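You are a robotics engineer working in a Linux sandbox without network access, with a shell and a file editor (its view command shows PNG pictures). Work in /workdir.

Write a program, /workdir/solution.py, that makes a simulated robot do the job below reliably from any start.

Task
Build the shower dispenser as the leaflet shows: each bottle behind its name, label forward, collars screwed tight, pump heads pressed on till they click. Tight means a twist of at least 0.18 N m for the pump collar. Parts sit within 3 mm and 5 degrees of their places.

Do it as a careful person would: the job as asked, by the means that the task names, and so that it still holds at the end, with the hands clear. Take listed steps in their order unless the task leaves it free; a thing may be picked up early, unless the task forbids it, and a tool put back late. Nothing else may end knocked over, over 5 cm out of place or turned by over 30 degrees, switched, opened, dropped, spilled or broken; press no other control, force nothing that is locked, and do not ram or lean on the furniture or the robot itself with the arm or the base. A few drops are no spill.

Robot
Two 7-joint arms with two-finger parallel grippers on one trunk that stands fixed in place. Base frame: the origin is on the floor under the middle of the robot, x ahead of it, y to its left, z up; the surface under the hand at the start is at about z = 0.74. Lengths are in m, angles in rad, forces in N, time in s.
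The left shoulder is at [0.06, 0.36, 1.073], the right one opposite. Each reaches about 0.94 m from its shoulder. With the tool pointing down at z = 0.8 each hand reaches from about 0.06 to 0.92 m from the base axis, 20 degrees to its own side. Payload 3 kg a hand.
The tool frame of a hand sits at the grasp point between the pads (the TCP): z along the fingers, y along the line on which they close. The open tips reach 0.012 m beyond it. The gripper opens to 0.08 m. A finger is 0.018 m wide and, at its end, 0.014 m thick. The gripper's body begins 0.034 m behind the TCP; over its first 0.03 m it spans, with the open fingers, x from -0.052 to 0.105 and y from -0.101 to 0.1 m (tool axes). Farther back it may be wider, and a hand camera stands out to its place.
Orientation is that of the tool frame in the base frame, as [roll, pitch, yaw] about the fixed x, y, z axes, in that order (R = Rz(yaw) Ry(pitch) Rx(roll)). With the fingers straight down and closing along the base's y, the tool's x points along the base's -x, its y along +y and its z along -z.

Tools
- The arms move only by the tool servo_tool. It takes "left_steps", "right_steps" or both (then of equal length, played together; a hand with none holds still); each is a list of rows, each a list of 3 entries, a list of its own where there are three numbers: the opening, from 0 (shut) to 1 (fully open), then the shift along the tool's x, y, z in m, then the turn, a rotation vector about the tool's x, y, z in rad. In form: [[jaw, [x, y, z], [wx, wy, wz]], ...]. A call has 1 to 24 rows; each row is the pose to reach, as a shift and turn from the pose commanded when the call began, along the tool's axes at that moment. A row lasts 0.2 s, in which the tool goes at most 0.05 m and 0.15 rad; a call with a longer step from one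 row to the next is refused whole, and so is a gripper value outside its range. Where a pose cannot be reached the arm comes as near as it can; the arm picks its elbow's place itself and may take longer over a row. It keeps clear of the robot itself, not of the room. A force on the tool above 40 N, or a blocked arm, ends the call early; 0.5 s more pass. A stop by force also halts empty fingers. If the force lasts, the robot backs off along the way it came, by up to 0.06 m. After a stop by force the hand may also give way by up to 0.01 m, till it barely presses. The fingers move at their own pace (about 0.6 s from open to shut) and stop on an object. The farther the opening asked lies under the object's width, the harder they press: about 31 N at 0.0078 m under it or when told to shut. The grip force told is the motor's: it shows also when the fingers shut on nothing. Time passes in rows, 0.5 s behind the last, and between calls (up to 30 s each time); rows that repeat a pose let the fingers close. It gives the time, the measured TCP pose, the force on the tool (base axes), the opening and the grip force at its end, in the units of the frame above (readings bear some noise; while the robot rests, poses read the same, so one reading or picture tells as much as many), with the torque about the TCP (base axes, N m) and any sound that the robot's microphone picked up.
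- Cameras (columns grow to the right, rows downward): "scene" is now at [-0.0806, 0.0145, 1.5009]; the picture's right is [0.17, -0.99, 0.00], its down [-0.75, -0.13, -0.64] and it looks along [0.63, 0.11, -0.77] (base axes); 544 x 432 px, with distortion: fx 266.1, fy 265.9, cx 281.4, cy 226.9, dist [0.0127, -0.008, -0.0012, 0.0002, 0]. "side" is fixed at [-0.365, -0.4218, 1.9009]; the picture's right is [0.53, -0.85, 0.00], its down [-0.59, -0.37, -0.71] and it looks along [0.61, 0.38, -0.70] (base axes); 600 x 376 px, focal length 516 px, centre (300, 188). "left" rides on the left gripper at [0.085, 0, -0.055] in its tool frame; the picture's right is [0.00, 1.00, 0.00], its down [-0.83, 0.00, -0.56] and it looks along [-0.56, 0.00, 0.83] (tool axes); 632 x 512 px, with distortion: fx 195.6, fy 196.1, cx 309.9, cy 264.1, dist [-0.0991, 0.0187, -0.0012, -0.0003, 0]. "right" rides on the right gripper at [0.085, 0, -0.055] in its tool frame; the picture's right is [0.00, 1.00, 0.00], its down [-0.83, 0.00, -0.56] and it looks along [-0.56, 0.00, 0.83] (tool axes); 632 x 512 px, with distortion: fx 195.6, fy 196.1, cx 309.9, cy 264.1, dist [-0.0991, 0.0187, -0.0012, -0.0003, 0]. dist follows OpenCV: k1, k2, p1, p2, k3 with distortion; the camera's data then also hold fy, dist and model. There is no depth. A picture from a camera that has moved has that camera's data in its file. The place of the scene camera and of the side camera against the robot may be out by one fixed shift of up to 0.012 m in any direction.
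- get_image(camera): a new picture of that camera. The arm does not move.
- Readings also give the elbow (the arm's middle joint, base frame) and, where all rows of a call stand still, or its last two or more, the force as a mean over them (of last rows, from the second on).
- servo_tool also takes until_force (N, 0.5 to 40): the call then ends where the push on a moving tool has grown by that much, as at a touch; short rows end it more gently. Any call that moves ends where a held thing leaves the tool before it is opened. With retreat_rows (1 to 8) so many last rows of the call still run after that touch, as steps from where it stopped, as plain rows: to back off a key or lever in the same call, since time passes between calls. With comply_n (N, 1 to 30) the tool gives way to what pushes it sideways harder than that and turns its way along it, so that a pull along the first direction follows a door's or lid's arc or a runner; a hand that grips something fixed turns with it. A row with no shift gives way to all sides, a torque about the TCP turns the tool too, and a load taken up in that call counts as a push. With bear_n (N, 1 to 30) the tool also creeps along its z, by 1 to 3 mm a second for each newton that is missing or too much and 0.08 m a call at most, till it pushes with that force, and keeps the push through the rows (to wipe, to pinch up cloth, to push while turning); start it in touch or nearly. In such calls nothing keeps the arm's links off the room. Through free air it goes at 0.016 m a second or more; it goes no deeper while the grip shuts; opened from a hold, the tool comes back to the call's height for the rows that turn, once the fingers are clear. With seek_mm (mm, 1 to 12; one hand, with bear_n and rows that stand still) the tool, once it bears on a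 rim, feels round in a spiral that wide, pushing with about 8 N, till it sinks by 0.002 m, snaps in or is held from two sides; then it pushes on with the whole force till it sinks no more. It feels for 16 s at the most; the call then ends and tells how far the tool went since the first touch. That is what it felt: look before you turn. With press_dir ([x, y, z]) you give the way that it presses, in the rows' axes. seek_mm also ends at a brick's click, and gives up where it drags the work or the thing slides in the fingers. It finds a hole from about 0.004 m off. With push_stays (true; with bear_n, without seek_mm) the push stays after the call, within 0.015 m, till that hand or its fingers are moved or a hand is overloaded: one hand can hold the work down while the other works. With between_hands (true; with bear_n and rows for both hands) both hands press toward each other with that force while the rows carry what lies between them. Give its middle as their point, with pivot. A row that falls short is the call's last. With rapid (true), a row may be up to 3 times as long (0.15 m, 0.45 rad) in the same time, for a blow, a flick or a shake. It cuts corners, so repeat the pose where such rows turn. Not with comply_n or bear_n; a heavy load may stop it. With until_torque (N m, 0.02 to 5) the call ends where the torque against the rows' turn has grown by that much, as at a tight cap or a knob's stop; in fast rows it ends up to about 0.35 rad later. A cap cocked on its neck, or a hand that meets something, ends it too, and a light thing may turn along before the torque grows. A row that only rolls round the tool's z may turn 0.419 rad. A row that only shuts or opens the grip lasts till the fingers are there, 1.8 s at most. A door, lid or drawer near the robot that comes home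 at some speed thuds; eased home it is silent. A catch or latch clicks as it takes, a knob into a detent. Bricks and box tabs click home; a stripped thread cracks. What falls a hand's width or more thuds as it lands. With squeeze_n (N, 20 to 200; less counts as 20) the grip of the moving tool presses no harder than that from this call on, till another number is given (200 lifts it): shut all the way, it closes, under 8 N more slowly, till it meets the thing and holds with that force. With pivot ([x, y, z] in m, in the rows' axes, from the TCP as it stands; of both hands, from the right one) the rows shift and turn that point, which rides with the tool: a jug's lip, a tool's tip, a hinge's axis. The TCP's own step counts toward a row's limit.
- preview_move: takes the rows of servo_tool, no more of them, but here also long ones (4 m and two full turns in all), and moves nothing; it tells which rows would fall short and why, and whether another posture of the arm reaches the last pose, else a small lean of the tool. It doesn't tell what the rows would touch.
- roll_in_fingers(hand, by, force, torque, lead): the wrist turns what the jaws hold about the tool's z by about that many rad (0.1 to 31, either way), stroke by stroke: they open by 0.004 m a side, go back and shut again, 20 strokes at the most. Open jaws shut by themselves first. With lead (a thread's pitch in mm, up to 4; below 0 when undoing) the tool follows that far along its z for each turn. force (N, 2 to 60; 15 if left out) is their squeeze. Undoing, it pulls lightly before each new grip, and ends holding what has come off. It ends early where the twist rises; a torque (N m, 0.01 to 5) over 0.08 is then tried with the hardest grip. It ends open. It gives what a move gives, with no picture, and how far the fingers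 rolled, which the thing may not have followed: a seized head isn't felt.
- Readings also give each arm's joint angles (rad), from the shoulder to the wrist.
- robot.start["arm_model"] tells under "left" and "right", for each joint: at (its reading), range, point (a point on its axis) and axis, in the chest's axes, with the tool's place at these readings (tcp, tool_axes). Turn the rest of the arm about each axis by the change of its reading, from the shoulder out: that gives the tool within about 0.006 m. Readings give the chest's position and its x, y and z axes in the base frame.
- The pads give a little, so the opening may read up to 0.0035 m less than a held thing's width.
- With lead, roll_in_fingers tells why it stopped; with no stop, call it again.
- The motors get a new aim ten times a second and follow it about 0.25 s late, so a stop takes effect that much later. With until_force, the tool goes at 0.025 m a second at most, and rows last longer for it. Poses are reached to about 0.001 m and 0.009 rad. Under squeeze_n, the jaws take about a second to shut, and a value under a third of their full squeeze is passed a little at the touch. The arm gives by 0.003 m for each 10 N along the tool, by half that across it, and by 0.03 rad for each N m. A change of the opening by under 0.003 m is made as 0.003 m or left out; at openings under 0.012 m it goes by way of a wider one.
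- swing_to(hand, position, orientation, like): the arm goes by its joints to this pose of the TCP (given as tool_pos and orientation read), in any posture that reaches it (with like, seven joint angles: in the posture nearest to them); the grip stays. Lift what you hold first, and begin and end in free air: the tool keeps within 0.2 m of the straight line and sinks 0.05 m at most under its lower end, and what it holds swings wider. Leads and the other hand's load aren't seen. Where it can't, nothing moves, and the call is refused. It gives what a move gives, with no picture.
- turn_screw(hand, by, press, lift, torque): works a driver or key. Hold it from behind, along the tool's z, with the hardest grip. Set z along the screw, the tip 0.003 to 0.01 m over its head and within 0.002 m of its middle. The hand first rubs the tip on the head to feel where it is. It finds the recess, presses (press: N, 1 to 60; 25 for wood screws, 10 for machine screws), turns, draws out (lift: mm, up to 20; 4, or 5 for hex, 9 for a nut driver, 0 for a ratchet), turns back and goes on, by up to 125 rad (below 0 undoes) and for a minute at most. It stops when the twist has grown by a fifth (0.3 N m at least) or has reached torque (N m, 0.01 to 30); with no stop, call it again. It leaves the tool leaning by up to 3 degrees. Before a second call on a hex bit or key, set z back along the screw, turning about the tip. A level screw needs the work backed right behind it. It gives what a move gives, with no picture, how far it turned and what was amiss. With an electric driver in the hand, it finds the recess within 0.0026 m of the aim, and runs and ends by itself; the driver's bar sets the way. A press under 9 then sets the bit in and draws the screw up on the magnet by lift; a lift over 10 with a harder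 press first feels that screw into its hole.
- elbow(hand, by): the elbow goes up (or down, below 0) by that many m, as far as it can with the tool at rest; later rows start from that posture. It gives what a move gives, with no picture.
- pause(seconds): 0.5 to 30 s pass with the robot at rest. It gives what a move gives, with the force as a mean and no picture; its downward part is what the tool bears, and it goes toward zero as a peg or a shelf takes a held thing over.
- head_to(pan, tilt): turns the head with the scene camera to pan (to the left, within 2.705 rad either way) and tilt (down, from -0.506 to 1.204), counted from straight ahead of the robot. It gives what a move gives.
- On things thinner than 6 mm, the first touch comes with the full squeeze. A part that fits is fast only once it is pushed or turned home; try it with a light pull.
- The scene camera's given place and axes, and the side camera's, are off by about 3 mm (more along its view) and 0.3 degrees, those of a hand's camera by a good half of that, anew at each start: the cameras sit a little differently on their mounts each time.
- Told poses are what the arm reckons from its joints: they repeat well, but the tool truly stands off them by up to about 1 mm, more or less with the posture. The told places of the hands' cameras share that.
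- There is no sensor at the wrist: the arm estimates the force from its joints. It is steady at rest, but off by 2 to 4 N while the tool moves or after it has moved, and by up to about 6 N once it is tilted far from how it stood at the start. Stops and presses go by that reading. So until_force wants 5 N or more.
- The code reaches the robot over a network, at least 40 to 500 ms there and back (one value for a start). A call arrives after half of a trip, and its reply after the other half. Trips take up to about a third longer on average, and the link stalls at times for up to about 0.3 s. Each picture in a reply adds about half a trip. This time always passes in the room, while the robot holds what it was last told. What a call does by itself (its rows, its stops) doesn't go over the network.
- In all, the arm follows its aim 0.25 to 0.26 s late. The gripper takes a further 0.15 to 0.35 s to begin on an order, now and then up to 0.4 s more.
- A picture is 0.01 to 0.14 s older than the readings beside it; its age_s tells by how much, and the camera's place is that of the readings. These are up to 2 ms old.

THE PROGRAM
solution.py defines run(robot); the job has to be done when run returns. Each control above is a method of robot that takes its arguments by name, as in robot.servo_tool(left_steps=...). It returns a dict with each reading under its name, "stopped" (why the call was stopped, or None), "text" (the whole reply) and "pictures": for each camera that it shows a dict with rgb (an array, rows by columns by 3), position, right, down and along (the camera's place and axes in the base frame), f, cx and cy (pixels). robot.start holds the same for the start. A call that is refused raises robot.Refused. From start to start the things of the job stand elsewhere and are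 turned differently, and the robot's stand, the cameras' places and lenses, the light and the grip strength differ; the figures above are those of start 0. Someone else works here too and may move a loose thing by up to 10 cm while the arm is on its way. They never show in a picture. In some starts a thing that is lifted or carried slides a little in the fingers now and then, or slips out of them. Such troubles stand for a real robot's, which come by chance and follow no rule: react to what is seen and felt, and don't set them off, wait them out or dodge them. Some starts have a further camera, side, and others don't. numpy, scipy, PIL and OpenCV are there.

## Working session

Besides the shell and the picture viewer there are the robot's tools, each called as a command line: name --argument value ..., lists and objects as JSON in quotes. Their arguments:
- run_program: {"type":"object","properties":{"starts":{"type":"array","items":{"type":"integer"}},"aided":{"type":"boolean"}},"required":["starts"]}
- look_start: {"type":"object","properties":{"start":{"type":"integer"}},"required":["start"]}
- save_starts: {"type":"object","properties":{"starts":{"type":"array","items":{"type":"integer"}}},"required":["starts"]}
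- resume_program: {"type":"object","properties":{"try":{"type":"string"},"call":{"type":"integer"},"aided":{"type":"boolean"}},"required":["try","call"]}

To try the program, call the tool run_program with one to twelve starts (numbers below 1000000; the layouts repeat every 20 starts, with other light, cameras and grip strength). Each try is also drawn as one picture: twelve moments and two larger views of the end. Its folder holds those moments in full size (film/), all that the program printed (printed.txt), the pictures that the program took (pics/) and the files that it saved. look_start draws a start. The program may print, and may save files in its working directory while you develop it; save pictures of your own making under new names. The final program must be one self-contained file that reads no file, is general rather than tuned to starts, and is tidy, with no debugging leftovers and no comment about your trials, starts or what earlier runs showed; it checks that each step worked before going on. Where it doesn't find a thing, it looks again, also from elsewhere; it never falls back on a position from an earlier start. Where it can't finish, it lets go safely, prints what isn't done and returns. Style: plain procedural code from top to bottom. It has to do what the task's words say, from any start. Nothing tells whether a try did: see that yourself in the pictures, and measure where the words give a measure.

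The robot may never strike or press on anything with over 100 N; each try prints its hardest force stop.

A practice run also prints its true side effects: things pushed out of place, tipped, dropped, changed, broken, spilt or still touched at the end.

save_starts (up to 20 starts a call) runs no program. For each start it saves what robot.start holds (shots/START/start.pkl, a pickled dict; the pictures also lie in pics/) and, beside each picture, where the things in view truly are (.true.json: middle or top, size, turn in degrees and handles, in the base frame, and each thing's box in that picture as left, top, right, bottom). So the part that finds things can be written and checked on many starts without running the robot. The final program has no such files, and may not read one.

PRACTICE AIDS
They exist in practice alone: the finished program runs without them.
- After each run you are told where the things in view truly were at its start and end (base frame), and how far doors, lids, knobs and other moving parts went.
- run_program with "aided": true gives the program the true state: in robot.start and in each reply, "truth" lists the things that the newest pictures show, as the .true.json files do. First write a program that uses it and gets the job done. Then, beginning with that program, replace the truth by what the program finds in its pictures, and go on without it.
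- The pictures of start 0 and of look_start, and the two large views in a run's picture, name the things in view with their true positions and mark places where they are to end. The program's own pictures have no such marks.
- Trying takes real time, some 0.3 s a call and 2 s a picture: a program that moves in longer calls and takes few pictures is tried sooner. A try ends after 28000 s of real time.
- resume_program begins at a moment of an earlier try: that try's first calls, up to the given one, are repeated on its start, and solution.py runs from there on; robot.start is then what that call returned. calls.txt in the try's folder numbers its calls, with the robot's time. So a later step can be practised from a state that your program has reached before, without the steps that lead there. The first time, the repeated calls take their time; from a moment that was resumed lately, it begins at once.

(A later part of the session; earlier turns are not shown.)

```bash
cd /workdir; cat > tmp/logs.py <<'E'
import pickle,cv2,numpy as np,glob
def load(run):
    f=glob.glob(f'/workdir/runs/{run}/log.pkl')[0]
    return pickle.load(open(f,'rb'))
def pic(e):
    p=dict(e['pic'])
    if 'png' in p: p['rgb']=cv2.imdecode(p['png'],1)
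    return p
def mont(ims,cols,out,names=None,scale=1):
    ims=[cv2.resize(np.ascontiguousarray(i),None,fx=scale,fy=scale,interpolation=cv2.INTER_CUBIC) for i in ims]
    for i,n in zip(ims,names or []): cv2.putText(i,n,(3,13),0,0.45,(255,255,0),1)
    H=max(i.shape[0] for i in ims); W=max(i.shape[1] for i in ims)
    ims=[cv2.copyMakeBorder(i,0,H-i.shape[0],0,W-i.shape[1],0) for i in ims]
    while len(ims)%cols: ims.append(np.zeros_like(ims[0]))
    cv2.imwrite(out,np.vstack([np.hstack(ims[i:i+cols]) for i in range(0,len(ims),cols)])[:,:,::-1])
E
python - <<'E'
import sys; sys.path.insert(0,'tmp')
from logs import *
ims=[];n=[]
for s in (30,38):
    L=load(f'013_start{s}'); P=[e for e in L if 'pic' in e][-3:]
    ims+=[pic(e)['rgb'][::-1,::-1] for e in P]; n+=[f"{s} {e['tag']}" for e in P]
    for e in L[-14:]:
        if 'call' in e: print(s,e['r']['time'],e['r']['left_tool_pos'],e['r']['left_opening'],e['r'].get('heard'))
mont(ims,3,'tmp/a.png',n,0.8)
E
grep -E "turn|collar" runs/009_start0/printed.txt | head -0; sed -n '48,200p' runs/008_start0/solution.py | head -0; grep -c . runs/008_start0/printed.txt runs/010_start0/printed.txt
```

```text
30 107.2 [0.5196, 0.1505, 0.8169] 0.0637 None
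30 110.0 [0.5201, 0.1497, 0.7663] 0.0637 None
30 111.3 [0.5202, 0.1499, 0.7666] 0.0637 None
30 113.2 [0.5201, 0.1499, 0.7666] 0.0397 None
30 114.6 [0.5199, 0.1501, 0.9054] 0.0112 thud
30 117.5 [0.5199, 0.1501, 0.9053] 0.0 None
30 119.1 [0.5199, 0.1501, 0.9053] 0.064 None
30 120.1 [0.5193, 0.1504, 0.9722] 0.064 None
30 123.1 [0.5592, 0.2508, 0.9716] 0.064 None
30 124.4 [0.5592, 0.2505, 0.9717] 0.064 None
38 57.7 [0.6707, 0.1299, 0.9103] 0.0496 None
38 59.1 [0.6706, 0.13, 0.9105] 0.0496 None
38 62.2 [0.6703, 0.1291, 0.8606] 0.0496 None
38 63.6 [0.6703, 0.1292, 0.8607] 0.0496 None
38 65.8 [0.6703, 0.1293, 0.8605] 0.0255 None
38 67.5 [0.6695, 0.1293, 1.0065] 0.0 thud
38 70.7 [0.6697, 0.1293, 1.0064] 0.0 None
38 72.5 [0.6697, 0.1293, 1.0064] 0.0503 None
38 74.6 [0.5094, 0.0497, 0.9725] 0.0503 None
38 76.1 [0.5097, 0.0496, 0.9724] 0.0503 None
runs/008_start0/printed.txt:89
runs/010_start0/printed.txt:57
```

View /workdir/tmp/a.png

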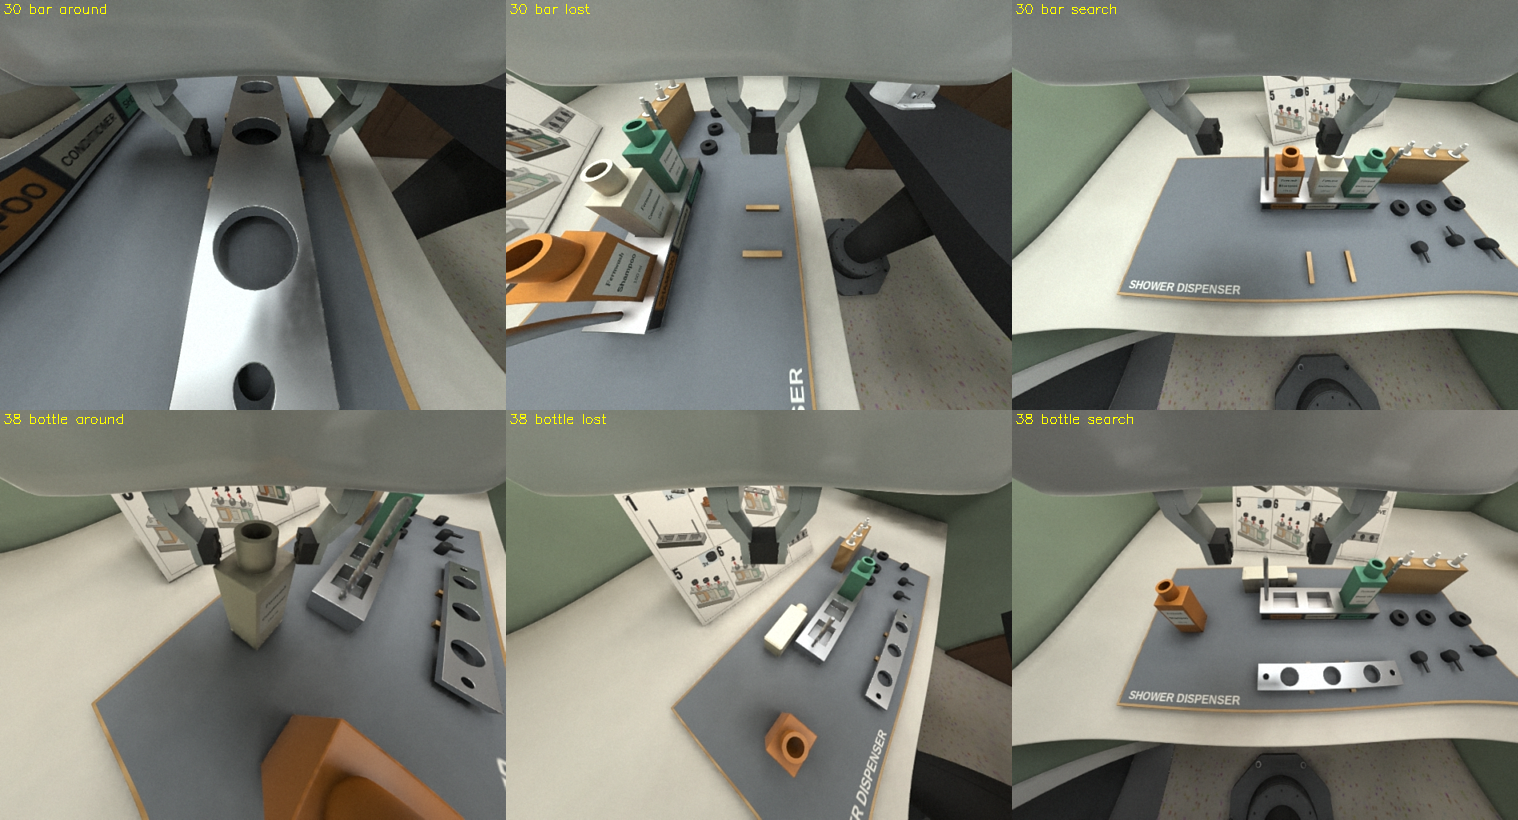

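```bash
cd /workdir; for f in runs/013*/log.txt; do echo -n "${f:14:2}: "; grep -E "(ok|SLID) .* (lifted|above)" $f | sed -E 's/.*(ok|SLID) ([a-z])[a-z]* (l|a)[a-z]* d .*yaw (-?[0-9]+) tilt ([0-9]+).*/\2\3\4\/\5/' | sed 's/-0\//0\//' | awk '{printf "%s ",$0}' | sed -E 's/[a-z][la]-?[01]\/0 /./g'; echo; done
python - <<'E'
import sys; sys.path.insert(0,'tmp')
from logs import *
ims=[];n=[]
for s in (28,29,31,32,33,35):
    L=load(f'013_start{s}'); P=[e for e in L if 'pic' in e]
    for e in (P[0],[e for e in P if e['tag']=='survey s'][0]):
        ims.append(pic(e)['rgb'][310:430,180:440][::-1,::-1]); n.append(f"{s} {e['hand']}")
mont(ims,2,'tmp/a.png',n,2.6)
E
```

```text
28: ............pl0/1 pa0/1 ............
29: .........pa4/0 ......cl0/1 ca0/1 ...ha7/0 ..hl18/0 ha18/0 
30: ...ba0/1 ..
31: ............pl1/1 pa1/1 ......hl-1/1 ha-1/1 ....
32: ......................hl20/0 ha20/0 ..
33: .......................ha10/0 ..
34: ...............ca8/0 ......
35: ..........................
37: ..........................
38: ..
40: ............pl0/1 pa0/1 ............
44: ...........pa-3/0 ...........ha-12/11 ..
```

View /workdir/tmp/a.png

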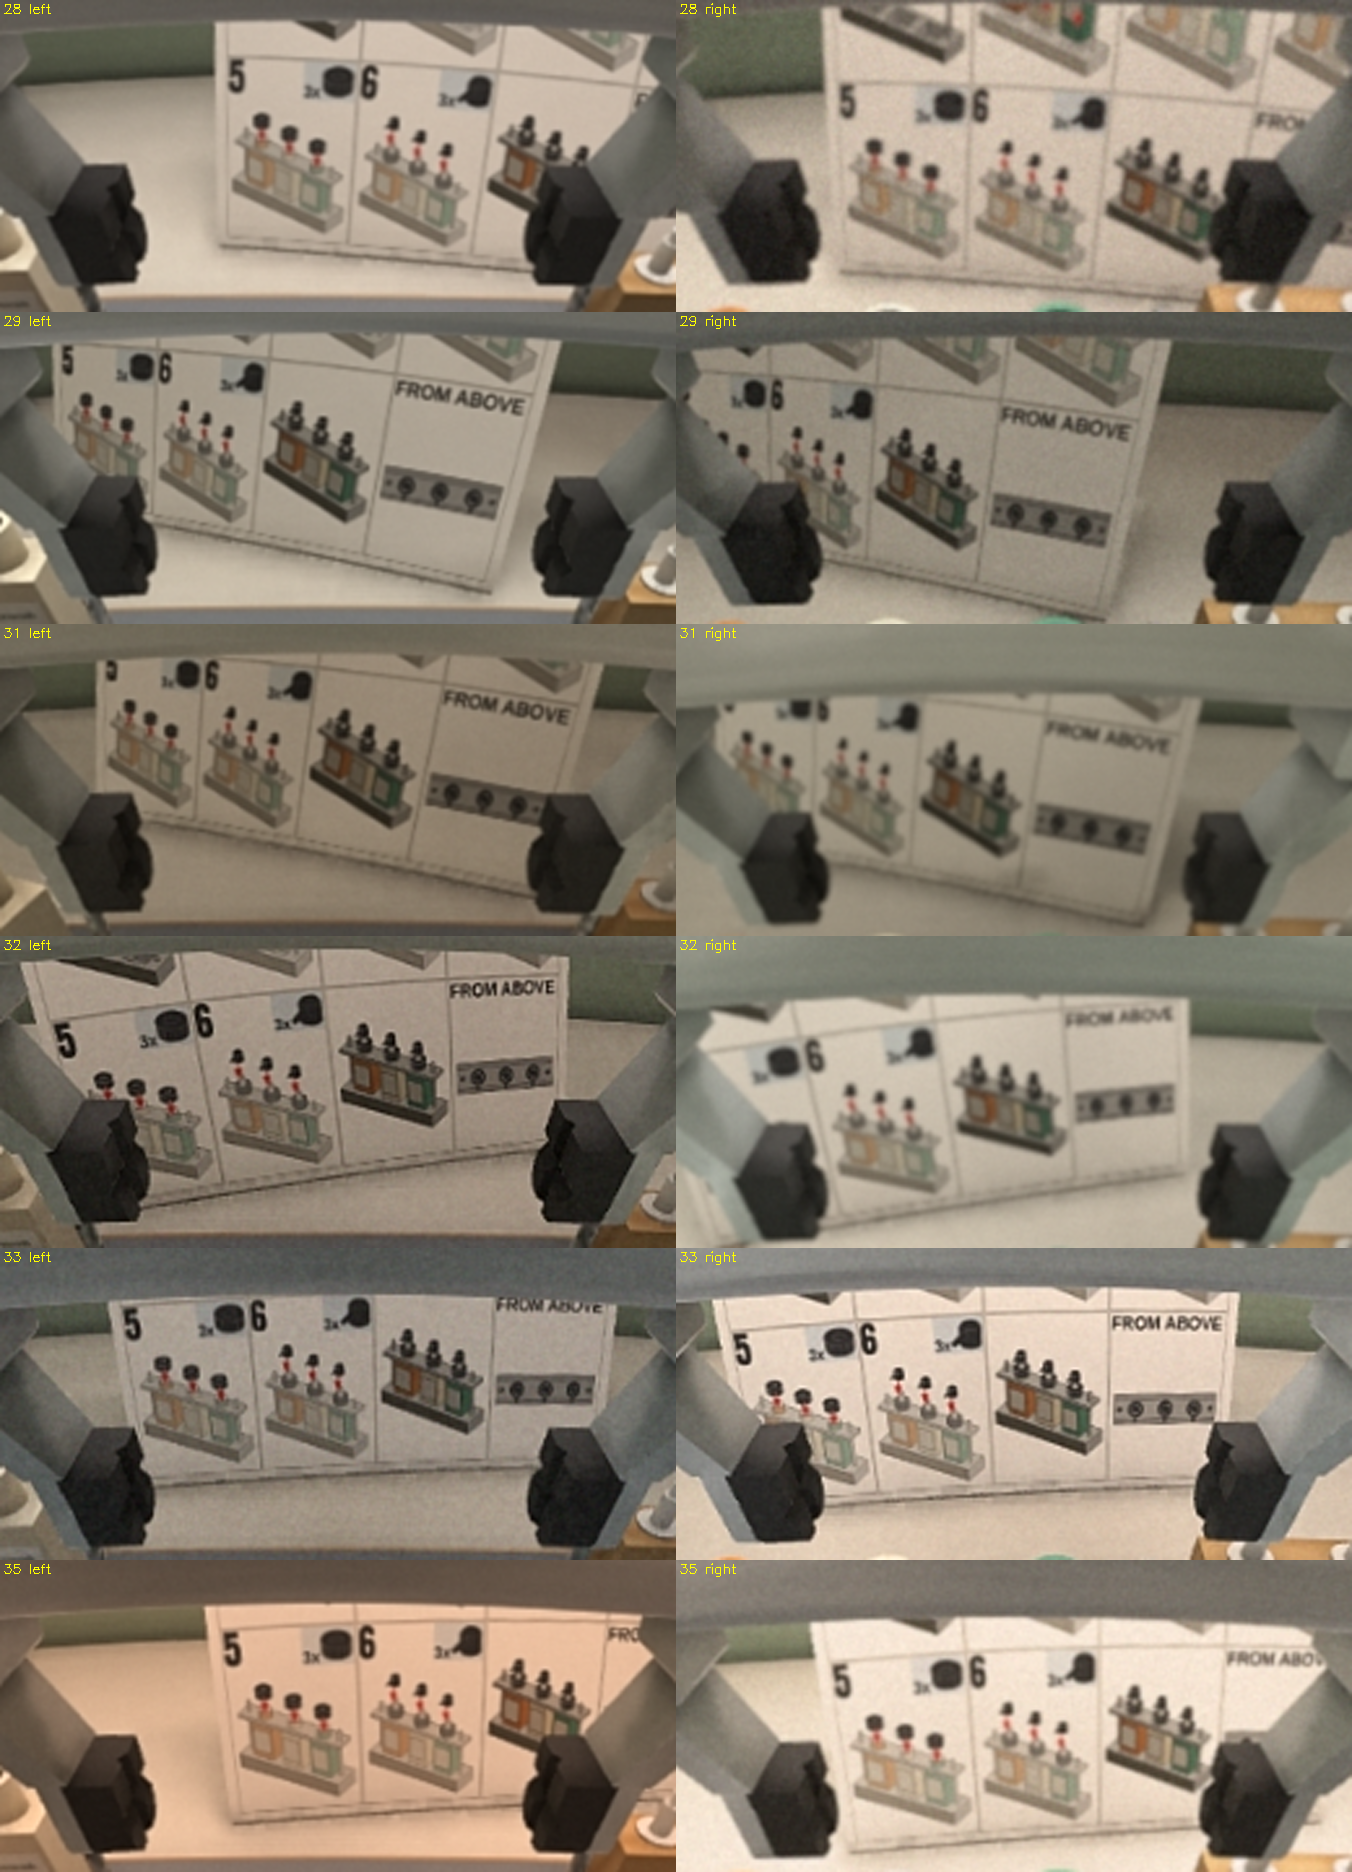

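```bash
cd /workdir; cat > src/v0.py <<'E'
import cv2
import numpy as np
from scipy.spatial.transform import Rotation

DEG = np.pi / 180
inv = np.linalg.inv
norm = np.linalg.norm


def shift(x=0.0, y=0.0, z=0.0):
    T = np.eye(4)
    T[:3, 3] = x, y, z
    return T


def spin(x=0.0, y=0.0, z=0.0):
    T = np.eye(4)
    T[:3, :3] = Rotation.from_rotvec([x, y, z]).as_matrix()
    return T


def twist(d):
    return shift(*d[:3]) @ spin(*d[3:])


def untwist(T):
    return np.r_[T[:3, 3], Rotation.from_matrix(T[:3, :3]).as_rotvec()]


def apply(T, P):
    return P @ T[:3, :3].T + T[:3, 3]


def box(x, y, z0, z1, at=np.eye(4)):
    return False, at @ shift(z=(z0 + z1) / 2), np.array([x / 2, y / 2, (z1 - z0) / 2])


def rod(d, z0, z1, at=np.eye(4)):
    return True, at @ shift(z=(z0 + z1) / 2), np.array([d / 2, d / 2, (z1 - z0) / 2])


def line_points(a, b, step):
    a, b = np.array(a, float), np.array(b, float)
    n = max(1, round(norm(b - a) / step))
    return np.c_[a + np.outer((np.arange(n) + 0.5) / n, b - a), np.tile((b - a) / norm(b - a), (n, 1))]


def outline(solid, eye, step):
    """Points and tangents on the edges and silhouette of a solid seen from eye."""
    round_, T, (a, b, c) = solid
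    levels = (c, -c) if c else (0,)
    if round_:
        t = np.linspace(0, 2 * np.pi, max(12, int(2 * np.pi * a / step)), endpoint=False)
        parts = [np.c_[a * np.cos(t), a * np.sin(t), 0 * t + z, -np.sin(t), np.cos(t), 0 * t] for z in levels]
        e = apply(inv(T), eye)
        side = np.arccos(min(1, a / max(np.hypot(e[0], e[1]), 1e-9)))
        corners = [(a * np.cos(t), a * np.sin(t)) for t in np.arctan2(e[1], e[0]) + np.array([side, -side])]
    else:
        corners = [(a, b), (-a, b), (-a, -b), (a, -b)]
        parts = [line_points((*corners[i - 1], z), (*corners[i], z), step) for i in range(4) for z in levels]
    if c:
        parts += [line_points((x, y, -c), (x, y, c), step) for x, y in corners]
    E = np.vstack(parts)
    return np.c_[apply(T, E[:, :3]), E[:, 3:] @ T[:3, :3].T]


def hidden(P, eye, solids, grow):
    """Which points have one of the solids between them and the eye."""
    out = np.zeros(len(P), bool)
    for round_, T, half in solids:
        half = half + grow
        p = (P - T[:3, 3]) @ T[:3, :3]
        d = (eye - T[:3, 3]) @ T[:3, :3] - p + 1e-12
        t0, t1 = (-half - p) / d, (half - p) / d
        enter, leave = np.minimum(t0, t1).max(1), np.maximum(t0, t1).min(1)
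        if round_:
            a, b = (d[:, :2] ** 2).sum(1), (p[:, :2] * d[:, :2]).sum(1)
            root = np.sqrt(np.maximum(b * b - a * ((p[:, :2] ** 2).sum(1) - half[0] ** 2), 0))
            enter, leave = np.maximum(enter, (-b - root) / a), np.minimum(leave, (-b + root) / a)
        out |= np.maximum(enter, 0) < np.minimum(leave, 1)
    return out


def pixels(view, C):
    """Pixel positions of points given in the camera's axes."""
    k1, k2, p1, p2, k3 = view['dist']
    z = np.maximum(C[..., 2], 1e-3)
    x, y = np.clip(C[..., 0] / z, -5, 5), np.clip(C[..., 1] / z, -5, 5)
    r = x * x + y * y
    g = 1 + r * (k1 + r * (k2 + r * k3))
    return np.stack([x * g + 2 * p1 * x * y + p2 * (r + 2 * x * x),
                     y * g + 2 * p2 * x * y + p1 * (r + 2 * y * y)], -1) * view['focal'] + view['centre']


def sample(image, uv):
    uv = uv.astype(np.float32)
    return cv2.remap(image, uv[..., 0], uv[..., 1], cv2.INTER_LINEAR, borderMode=cv2.BORDER_REPLICATE)


def edge_matches(view, C, tangents, reach):
    """Across each model edge point: the picture's edges nearby (offset in px, strength),
    and how the point's offset changes as it moves in the camera's axes."""
    uv = pixels(view, C)
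    J = np.stack([pixels(view, C + 1e-5 * e) - uv for e in np.eye(3)], -1) / 1e-5
    along = np.einsum('nij,nj->ni', J, tangents)
    along /= norm(along, axis=1, keepdims=True) + 1e-9
    across = along[:, ::-1] * [1, -1]
    s = np.arange(-reach - 1.5, reach + 1.6, 0.5)
    profile = sum(sample(view['smooth'], uv[:, None] + across[:, None] * s[:, None] + k * along[:, None])
                  for k in (-1, 0, 1)) / 3
    slope = norm(profile[:, 2:] - profile[:, :-2], axis=2)
    a, b, c = slope[:, :-2], slope[:, 1:-1], slope[:, 2:]
    offset = s[2:-2] + 0.25 * (a - c) / np.minimum(a - 2 * b + c, -1e-6)
    contrast = b / (profile[:, 2:-2].mean(2) + 40)
    strength = np.where((b > a) & (b >= c), contrast ** 2 / (contrast ** 2 + 0.06 ** 2), 0)
    return np.einsum('ni,nij->nj', across, J), np.where(strength > 0, offset, 0), strength


def settle(J, offset, strength, stiffness, lag, spreads):
    """Robust least squares step that lays edge points on picture edges, held by a prior."""
    d = np.zeros(J.shape[1])
    for spread in spreads:
        w = strength * np.exp(-0.5 * ((offset - (J @ d)[:, None]) / spread) ** 2)
        total = w.sum(1)
        A = J * (total / (total + 0.15))[:, None]
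        d = np.linalg.solve(A.T @ J + np.diag(stiffness), A.T @ ((w * offset).sum(1) / (total + 1e-9)) - stiffness * lag)
    return d, w.max(1)
E
cat > tmp/vis.py <<'E'
import sys; sys.path[:0]=['/workdir/src','/workdir/tmp']
from v0 import *
from logs import *
np.set_printoptions(precision=2,suppress=True,linewidth=200)
def mkview(e):
    p=pic(e); T=np.eye(4); T[:3,:3]=np.array([p['right'],p['down'],p['along']]).T; T[:3,3]=p['position']
    U,_,V=np.linalg.svd(T[:3,:3]); T[:3,:3]=U@V
    return dict(rgb=p['rgb'],smooth=cv2.GaussianBlur(p['rgb'].astype(np.float32),(0,0),0.7),told=T,tool=e['T'],hand=e['hand'],opening=e['opening'],dist=p['dist'],focal=np.array([p['f'],p['fy']]),centre=np.array([p['cx'],p['cy']]),tag=e['tag'],truth=e['truth'])
a=np.arcsin(0.5628); M0=shift(.085,0,-.055); M0[:3,:3]=np.array([[0,1,0],[-np.cos(a),0,-np.sin(a)],[-np.sin(a),0,np.cos(a)]]).T
def moved(solids,T): return [(r,T@F,h) for r,F,h in solids]
SL=(-.068,0,.068)
KIT=dict(solids=[box(.062,.236,0,.028),box(.04,.17,0,.08,shift(.06,-.24))]+[rod(.008,.028,.131,shift(0,y)) for y in(-.105,.105)],
 marks=[box(.0395,.0475,.028,.028,shift(0,y)) for y in SL])
BAR=dict(solids=[box(.04,.236,0,.008)],marks=[rod(.0293,.008,.008,shift(0,y)) for y in SL]+[rod(.0095,.008,.008,shift(0,y)) for y in(-.105,.105)])
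def fingers(v):
    w=v['opening']/2
    return moved([box(.022,.016,-.011,.011,shift(0,s*(w+.007))) for s in(1,-1)]+[box(.024,.03,-.04,-.008,shift(0,s*(w+.016))) for s in(1,-1)]+[box(.05,.21,-.1,-.03)],v['tool'])
def visible(shape,T,v,cam,others,step):
    eye=cam[:3,3]; own=moved(shape['solids'],T)
    E=np.vstack([outline(s,eye,step) for s in own+moved(shape['marks'],T)])
    E=E[~hidden(E[:,:3],eye,own,-0.0002)]
    E=E[~hidden(E[:,:3],eye,others+fingers(v),0.0005)]
    C=apply(inv(cam),E[:,:3]); uv=pixels(v,C); m=(uv>4).all(1)&(uv<[627,507]).all(1)&(C[:,2]>0.01)
    return E[m,:3],C[m],E[m,3:]@cam[:3,:3]
def draw(v,Cs,crop=None,scale=3,col=(255,0,0)):
    uv=pixels(v,np.vstack(Cs)); 
    if crop is None: crop=np.r_[np.maximum(uv.min(0)-12,0),np.minimum(uv.max(0)+12,[632,512])].astype(int)
    x0,y0,x1,y1=crop; im=cv2.resize(v['rgb'][y0:y1,x0:x1],None,fx=scale,fy=scale,interpolation=cv2.INTER_CUBIC)
    for p in (uv-[x0,y0]+0.5)*scale-0.5: cv2.circle(im,(int(round(p[0])),int(round(p[1]))),1,col,-1)
    return im[::-1,::-1]
def kit_true(L):
    C=[t for e in L if 'pic' in e for t in e['truth'] if t['name']=='locking bar'][0]['centre']; return shift(C[0]+.14,C[1],.752)
E
cat > tmp/t4.py <<'E'
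from vis import *
# per view PnP on caddy + bar + rack, against the true kit
for s in (28,31,33,35):
    L=load(f'013_start{s}'); K=kit_true(L); ims=[]
    for e in [e for e in L if e.get('tag','').startswith('survey')]:
        v=mkview(e); cam=v['told'].copy(); lag=np.zeros(6)
        items=[(KIT,K)]+([(BAR,K@shift(-.14,0,.008))] if v['hand']=='left' else [(BAR,K@shift(0,0,.102))])
        oth=[] if v['hand']=='left' else moved([box(.038,.046,.007,.1015,shift(0,y)) for y in SL],K)
        for reach,sp in((8,(4,3,2)),(5,(2,1.5,1)),(3,(1,.7,.5)),(2,(.6,.5,.5))):
            R=[visible(sh,T,v,cam,oth,0.003) for sh,T in items]; C=np.vstack([r[1] for r in R]); tg=np.vstack([r[2] for r in R])
            g,off,st=edge_matches(v,C,tg,reach)
            d,w=settle(-np.c_[g,np.cross(C,g)],off,st,1/np.array([.003]*3+[.006]*3)**2,lag,sp)
            cam=cam@twist(d); lag+=d
        print(s,v['hand'],v['tag'],lag*1000,'support %.2f'%w.mean(),len(w),'| mount',untwist(inv(M0)@inv(v['tool'])@cam)*1000)
        if s==33: ims.append(draw(v,[visible(sh,T,v,cam,oth,0.003)[1] for sh,T in items],scale=2))
    if ims: mont([ims[i] for i in(0,1,4,6)],2,'/workdir/tmp/a.png')
E
cd tmp; python t4.py
```

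```text
28 left survey [  2.32   1.59   0.37  14.31 -10.3   -0.34] support 0.68 1185 | mount [ 1.49  1.44  1.49 12.82 -9.87 -1.89]
28 left survey b [ 0.7   1.03  0.6  11.44 -4.31  0.31] support 0.57 1104 | mount [-0.11  0.79  1.66 10.13 -3.68 -1.49]
28 left survey b [ 1.54 -1.31 -0.19 -0.05 -9.43 -4.18] support 0.54 988 | mount [ 1.12 -1.48  0.95  0.83 -7.71 -4.44]
28 left survey b [-0.63 -1.03 -0.3  -3.54 -2.17 -4.32] support 0.46 1116 | mount [-1.5  -1.35  0.67 -2.29 -0.58 -4.75]
28 right survey s [ 1.77  0.39  3.49  8.81 -1.72  1.3 ] support 0.54 1072 | mount [ 1.33  0.33  3.58  7.59 -2.53  1.5 ]
28 right survey s [ 0.65 -0.32  3.07  6.8   0.    1.7 ] support 0.49 986 | mount [ 0.5  -0.54  3.39  5.37  0.25  1.7 ]
28 right survey s [ 1.51  1.18  1.47  9.22  0.07 -3.6 ] support 0.45 898 | mount [ 1.36  1.23  1.89  9.83 -1.2  -4.39]
31 left survey [ 3.03  2.54  0.01 11.69 -5.51 -2.39] support 0.65 1184 | mount [ 2.44  2.57  0.88 13.06 -5.22  0.11]
31 left survey b [ 2.1   1.95  0.53 10.18 -2.12 -2.78] support 0.57 1104 | mount [ 1.06  1.75  1.37 11.98 -1.2  -2.05]
31 left survey b [ 2.56 -2.37 -0.48 -3.32 -4.   -6.31] support 0.52 993 | mount [ 2.1  -2.45  0.68 -2.11 -5.56 -5.92]
31 left survey b [-0.39 -0.29 -2.63  0.61  1.22 -5.59] support 0.43 1118 | mount [-0.86 -0.44 -1.53  1.31 -1.16 -5.24]
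31 right survey s [-0.95  2.48 -6.2   7.01 -2.31 -0.66] support 0.44 1059 | mount [-1.14  2.17 -5.92  7.73 -4.57  1.22]
31 right survey s [-1.52  1.05 -6.43  3.89 -1.22 -1.56] support 0.42 979 | mount [-1.9   0.74 -6.18  4.48 -3.32  0.28]
31 right survey s [ 1.04  0.8  -5.99  2.54 -5.    2.89] support 0.45 844 | mount [ 0.6   0.98 -5.66  2.98 -4.78  3.87]
33 left survey [ 2.49  3.09 -1.39  5.36 -7.19  1.2 ] support 0.66 1182 | mount [ 1.95  2.89 -0.19  8.11 -6.65  0.77]
33 left survey b [ 1.53  3.05  0.03  7.34 -3.57  0.76] support 0.58 1097 | mount [ 0.69  3.1   1.04 10.14 -2.95  0.61]
33 left survey b [ 3.34  0.93 -0.69 -3.63 -5.23 -2.31] support 0.59 957 | mount [ 2.73  0.68  0.48 -1.91 -4.53 -4.1 ]
33 left survey b [ 1.04  0.56 -1.71 -3.    2.81  0.6 ] support 0.49 1122 | mount [ 0.25  0.64 -0.26 -2.41  2.29 -1.33]
33 right survey s [ 0.03  2.52 -1.12  8.98 -3.43  4.75] support 0.60 1061 | mount [-0.54  2.56 -0.8  11.49 -1.37  5.06]
33 right survey s [-0.92  1.88 -1.03 10.05 -1.01  3.69] support 0.53 962 | mount [-1.49  1.86 -0.99 12.49  1.09  3.93]
33 right survey s [ 0.51  0.35 -1.29  2.3   0.79 11.29] support 0.48 807 | mount [-0.12  0.16 -0.87  0.75  2.74 12.17]
35 left survey [ 2.51  1.49 -2.5   9.24 -4.59  0.04] support 0.69 1185 | mount [ 1.88  1.32 -1.53  9.25 -4.28 -1.62]
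35 left survey b [ 1.09  0.78 -1.74  9.66  0.2  -0.63] support 0.61 1102 | mount [ 0.72  0.87 -0.82  9.52  0.72 -1.24]
35 left survey b [ 2.38 -1.26 -2.34 -1.63 -4.55 -4.68] support 0.57 955 | mount [ 1.57 -1.2  -1.18 -1.08 -3.51 -5.41]
35 left survey b [ 0.14 -1.59 -3.08 -5.88  2.42 -1.66] support 0.50 1146 | mount [-0.63 -1.71 -1.94 -5.12  3.39 -2.6 ]
35 right survey s [ 3.3   1.96 -4.82  8.07 -5.41  1.38] support 0.58 1072 | mount [ 2.92  1.67 -4.11  7.96 -5.97  0.45]
35 right survey s [ 1.84  1.   -4.86  6.88 -2.18  1.25] support 0.52 994 | mount [ 1.57  0.96 -4.35  6.49 -2.64  0.57]
35 right survey s [ 0.47  2.24 -3.25  6.97  4.22 -1.74] support 0.41 832 | mount [ 0.11  2.34 -2.57  7.68  3.81 -1.42]
```

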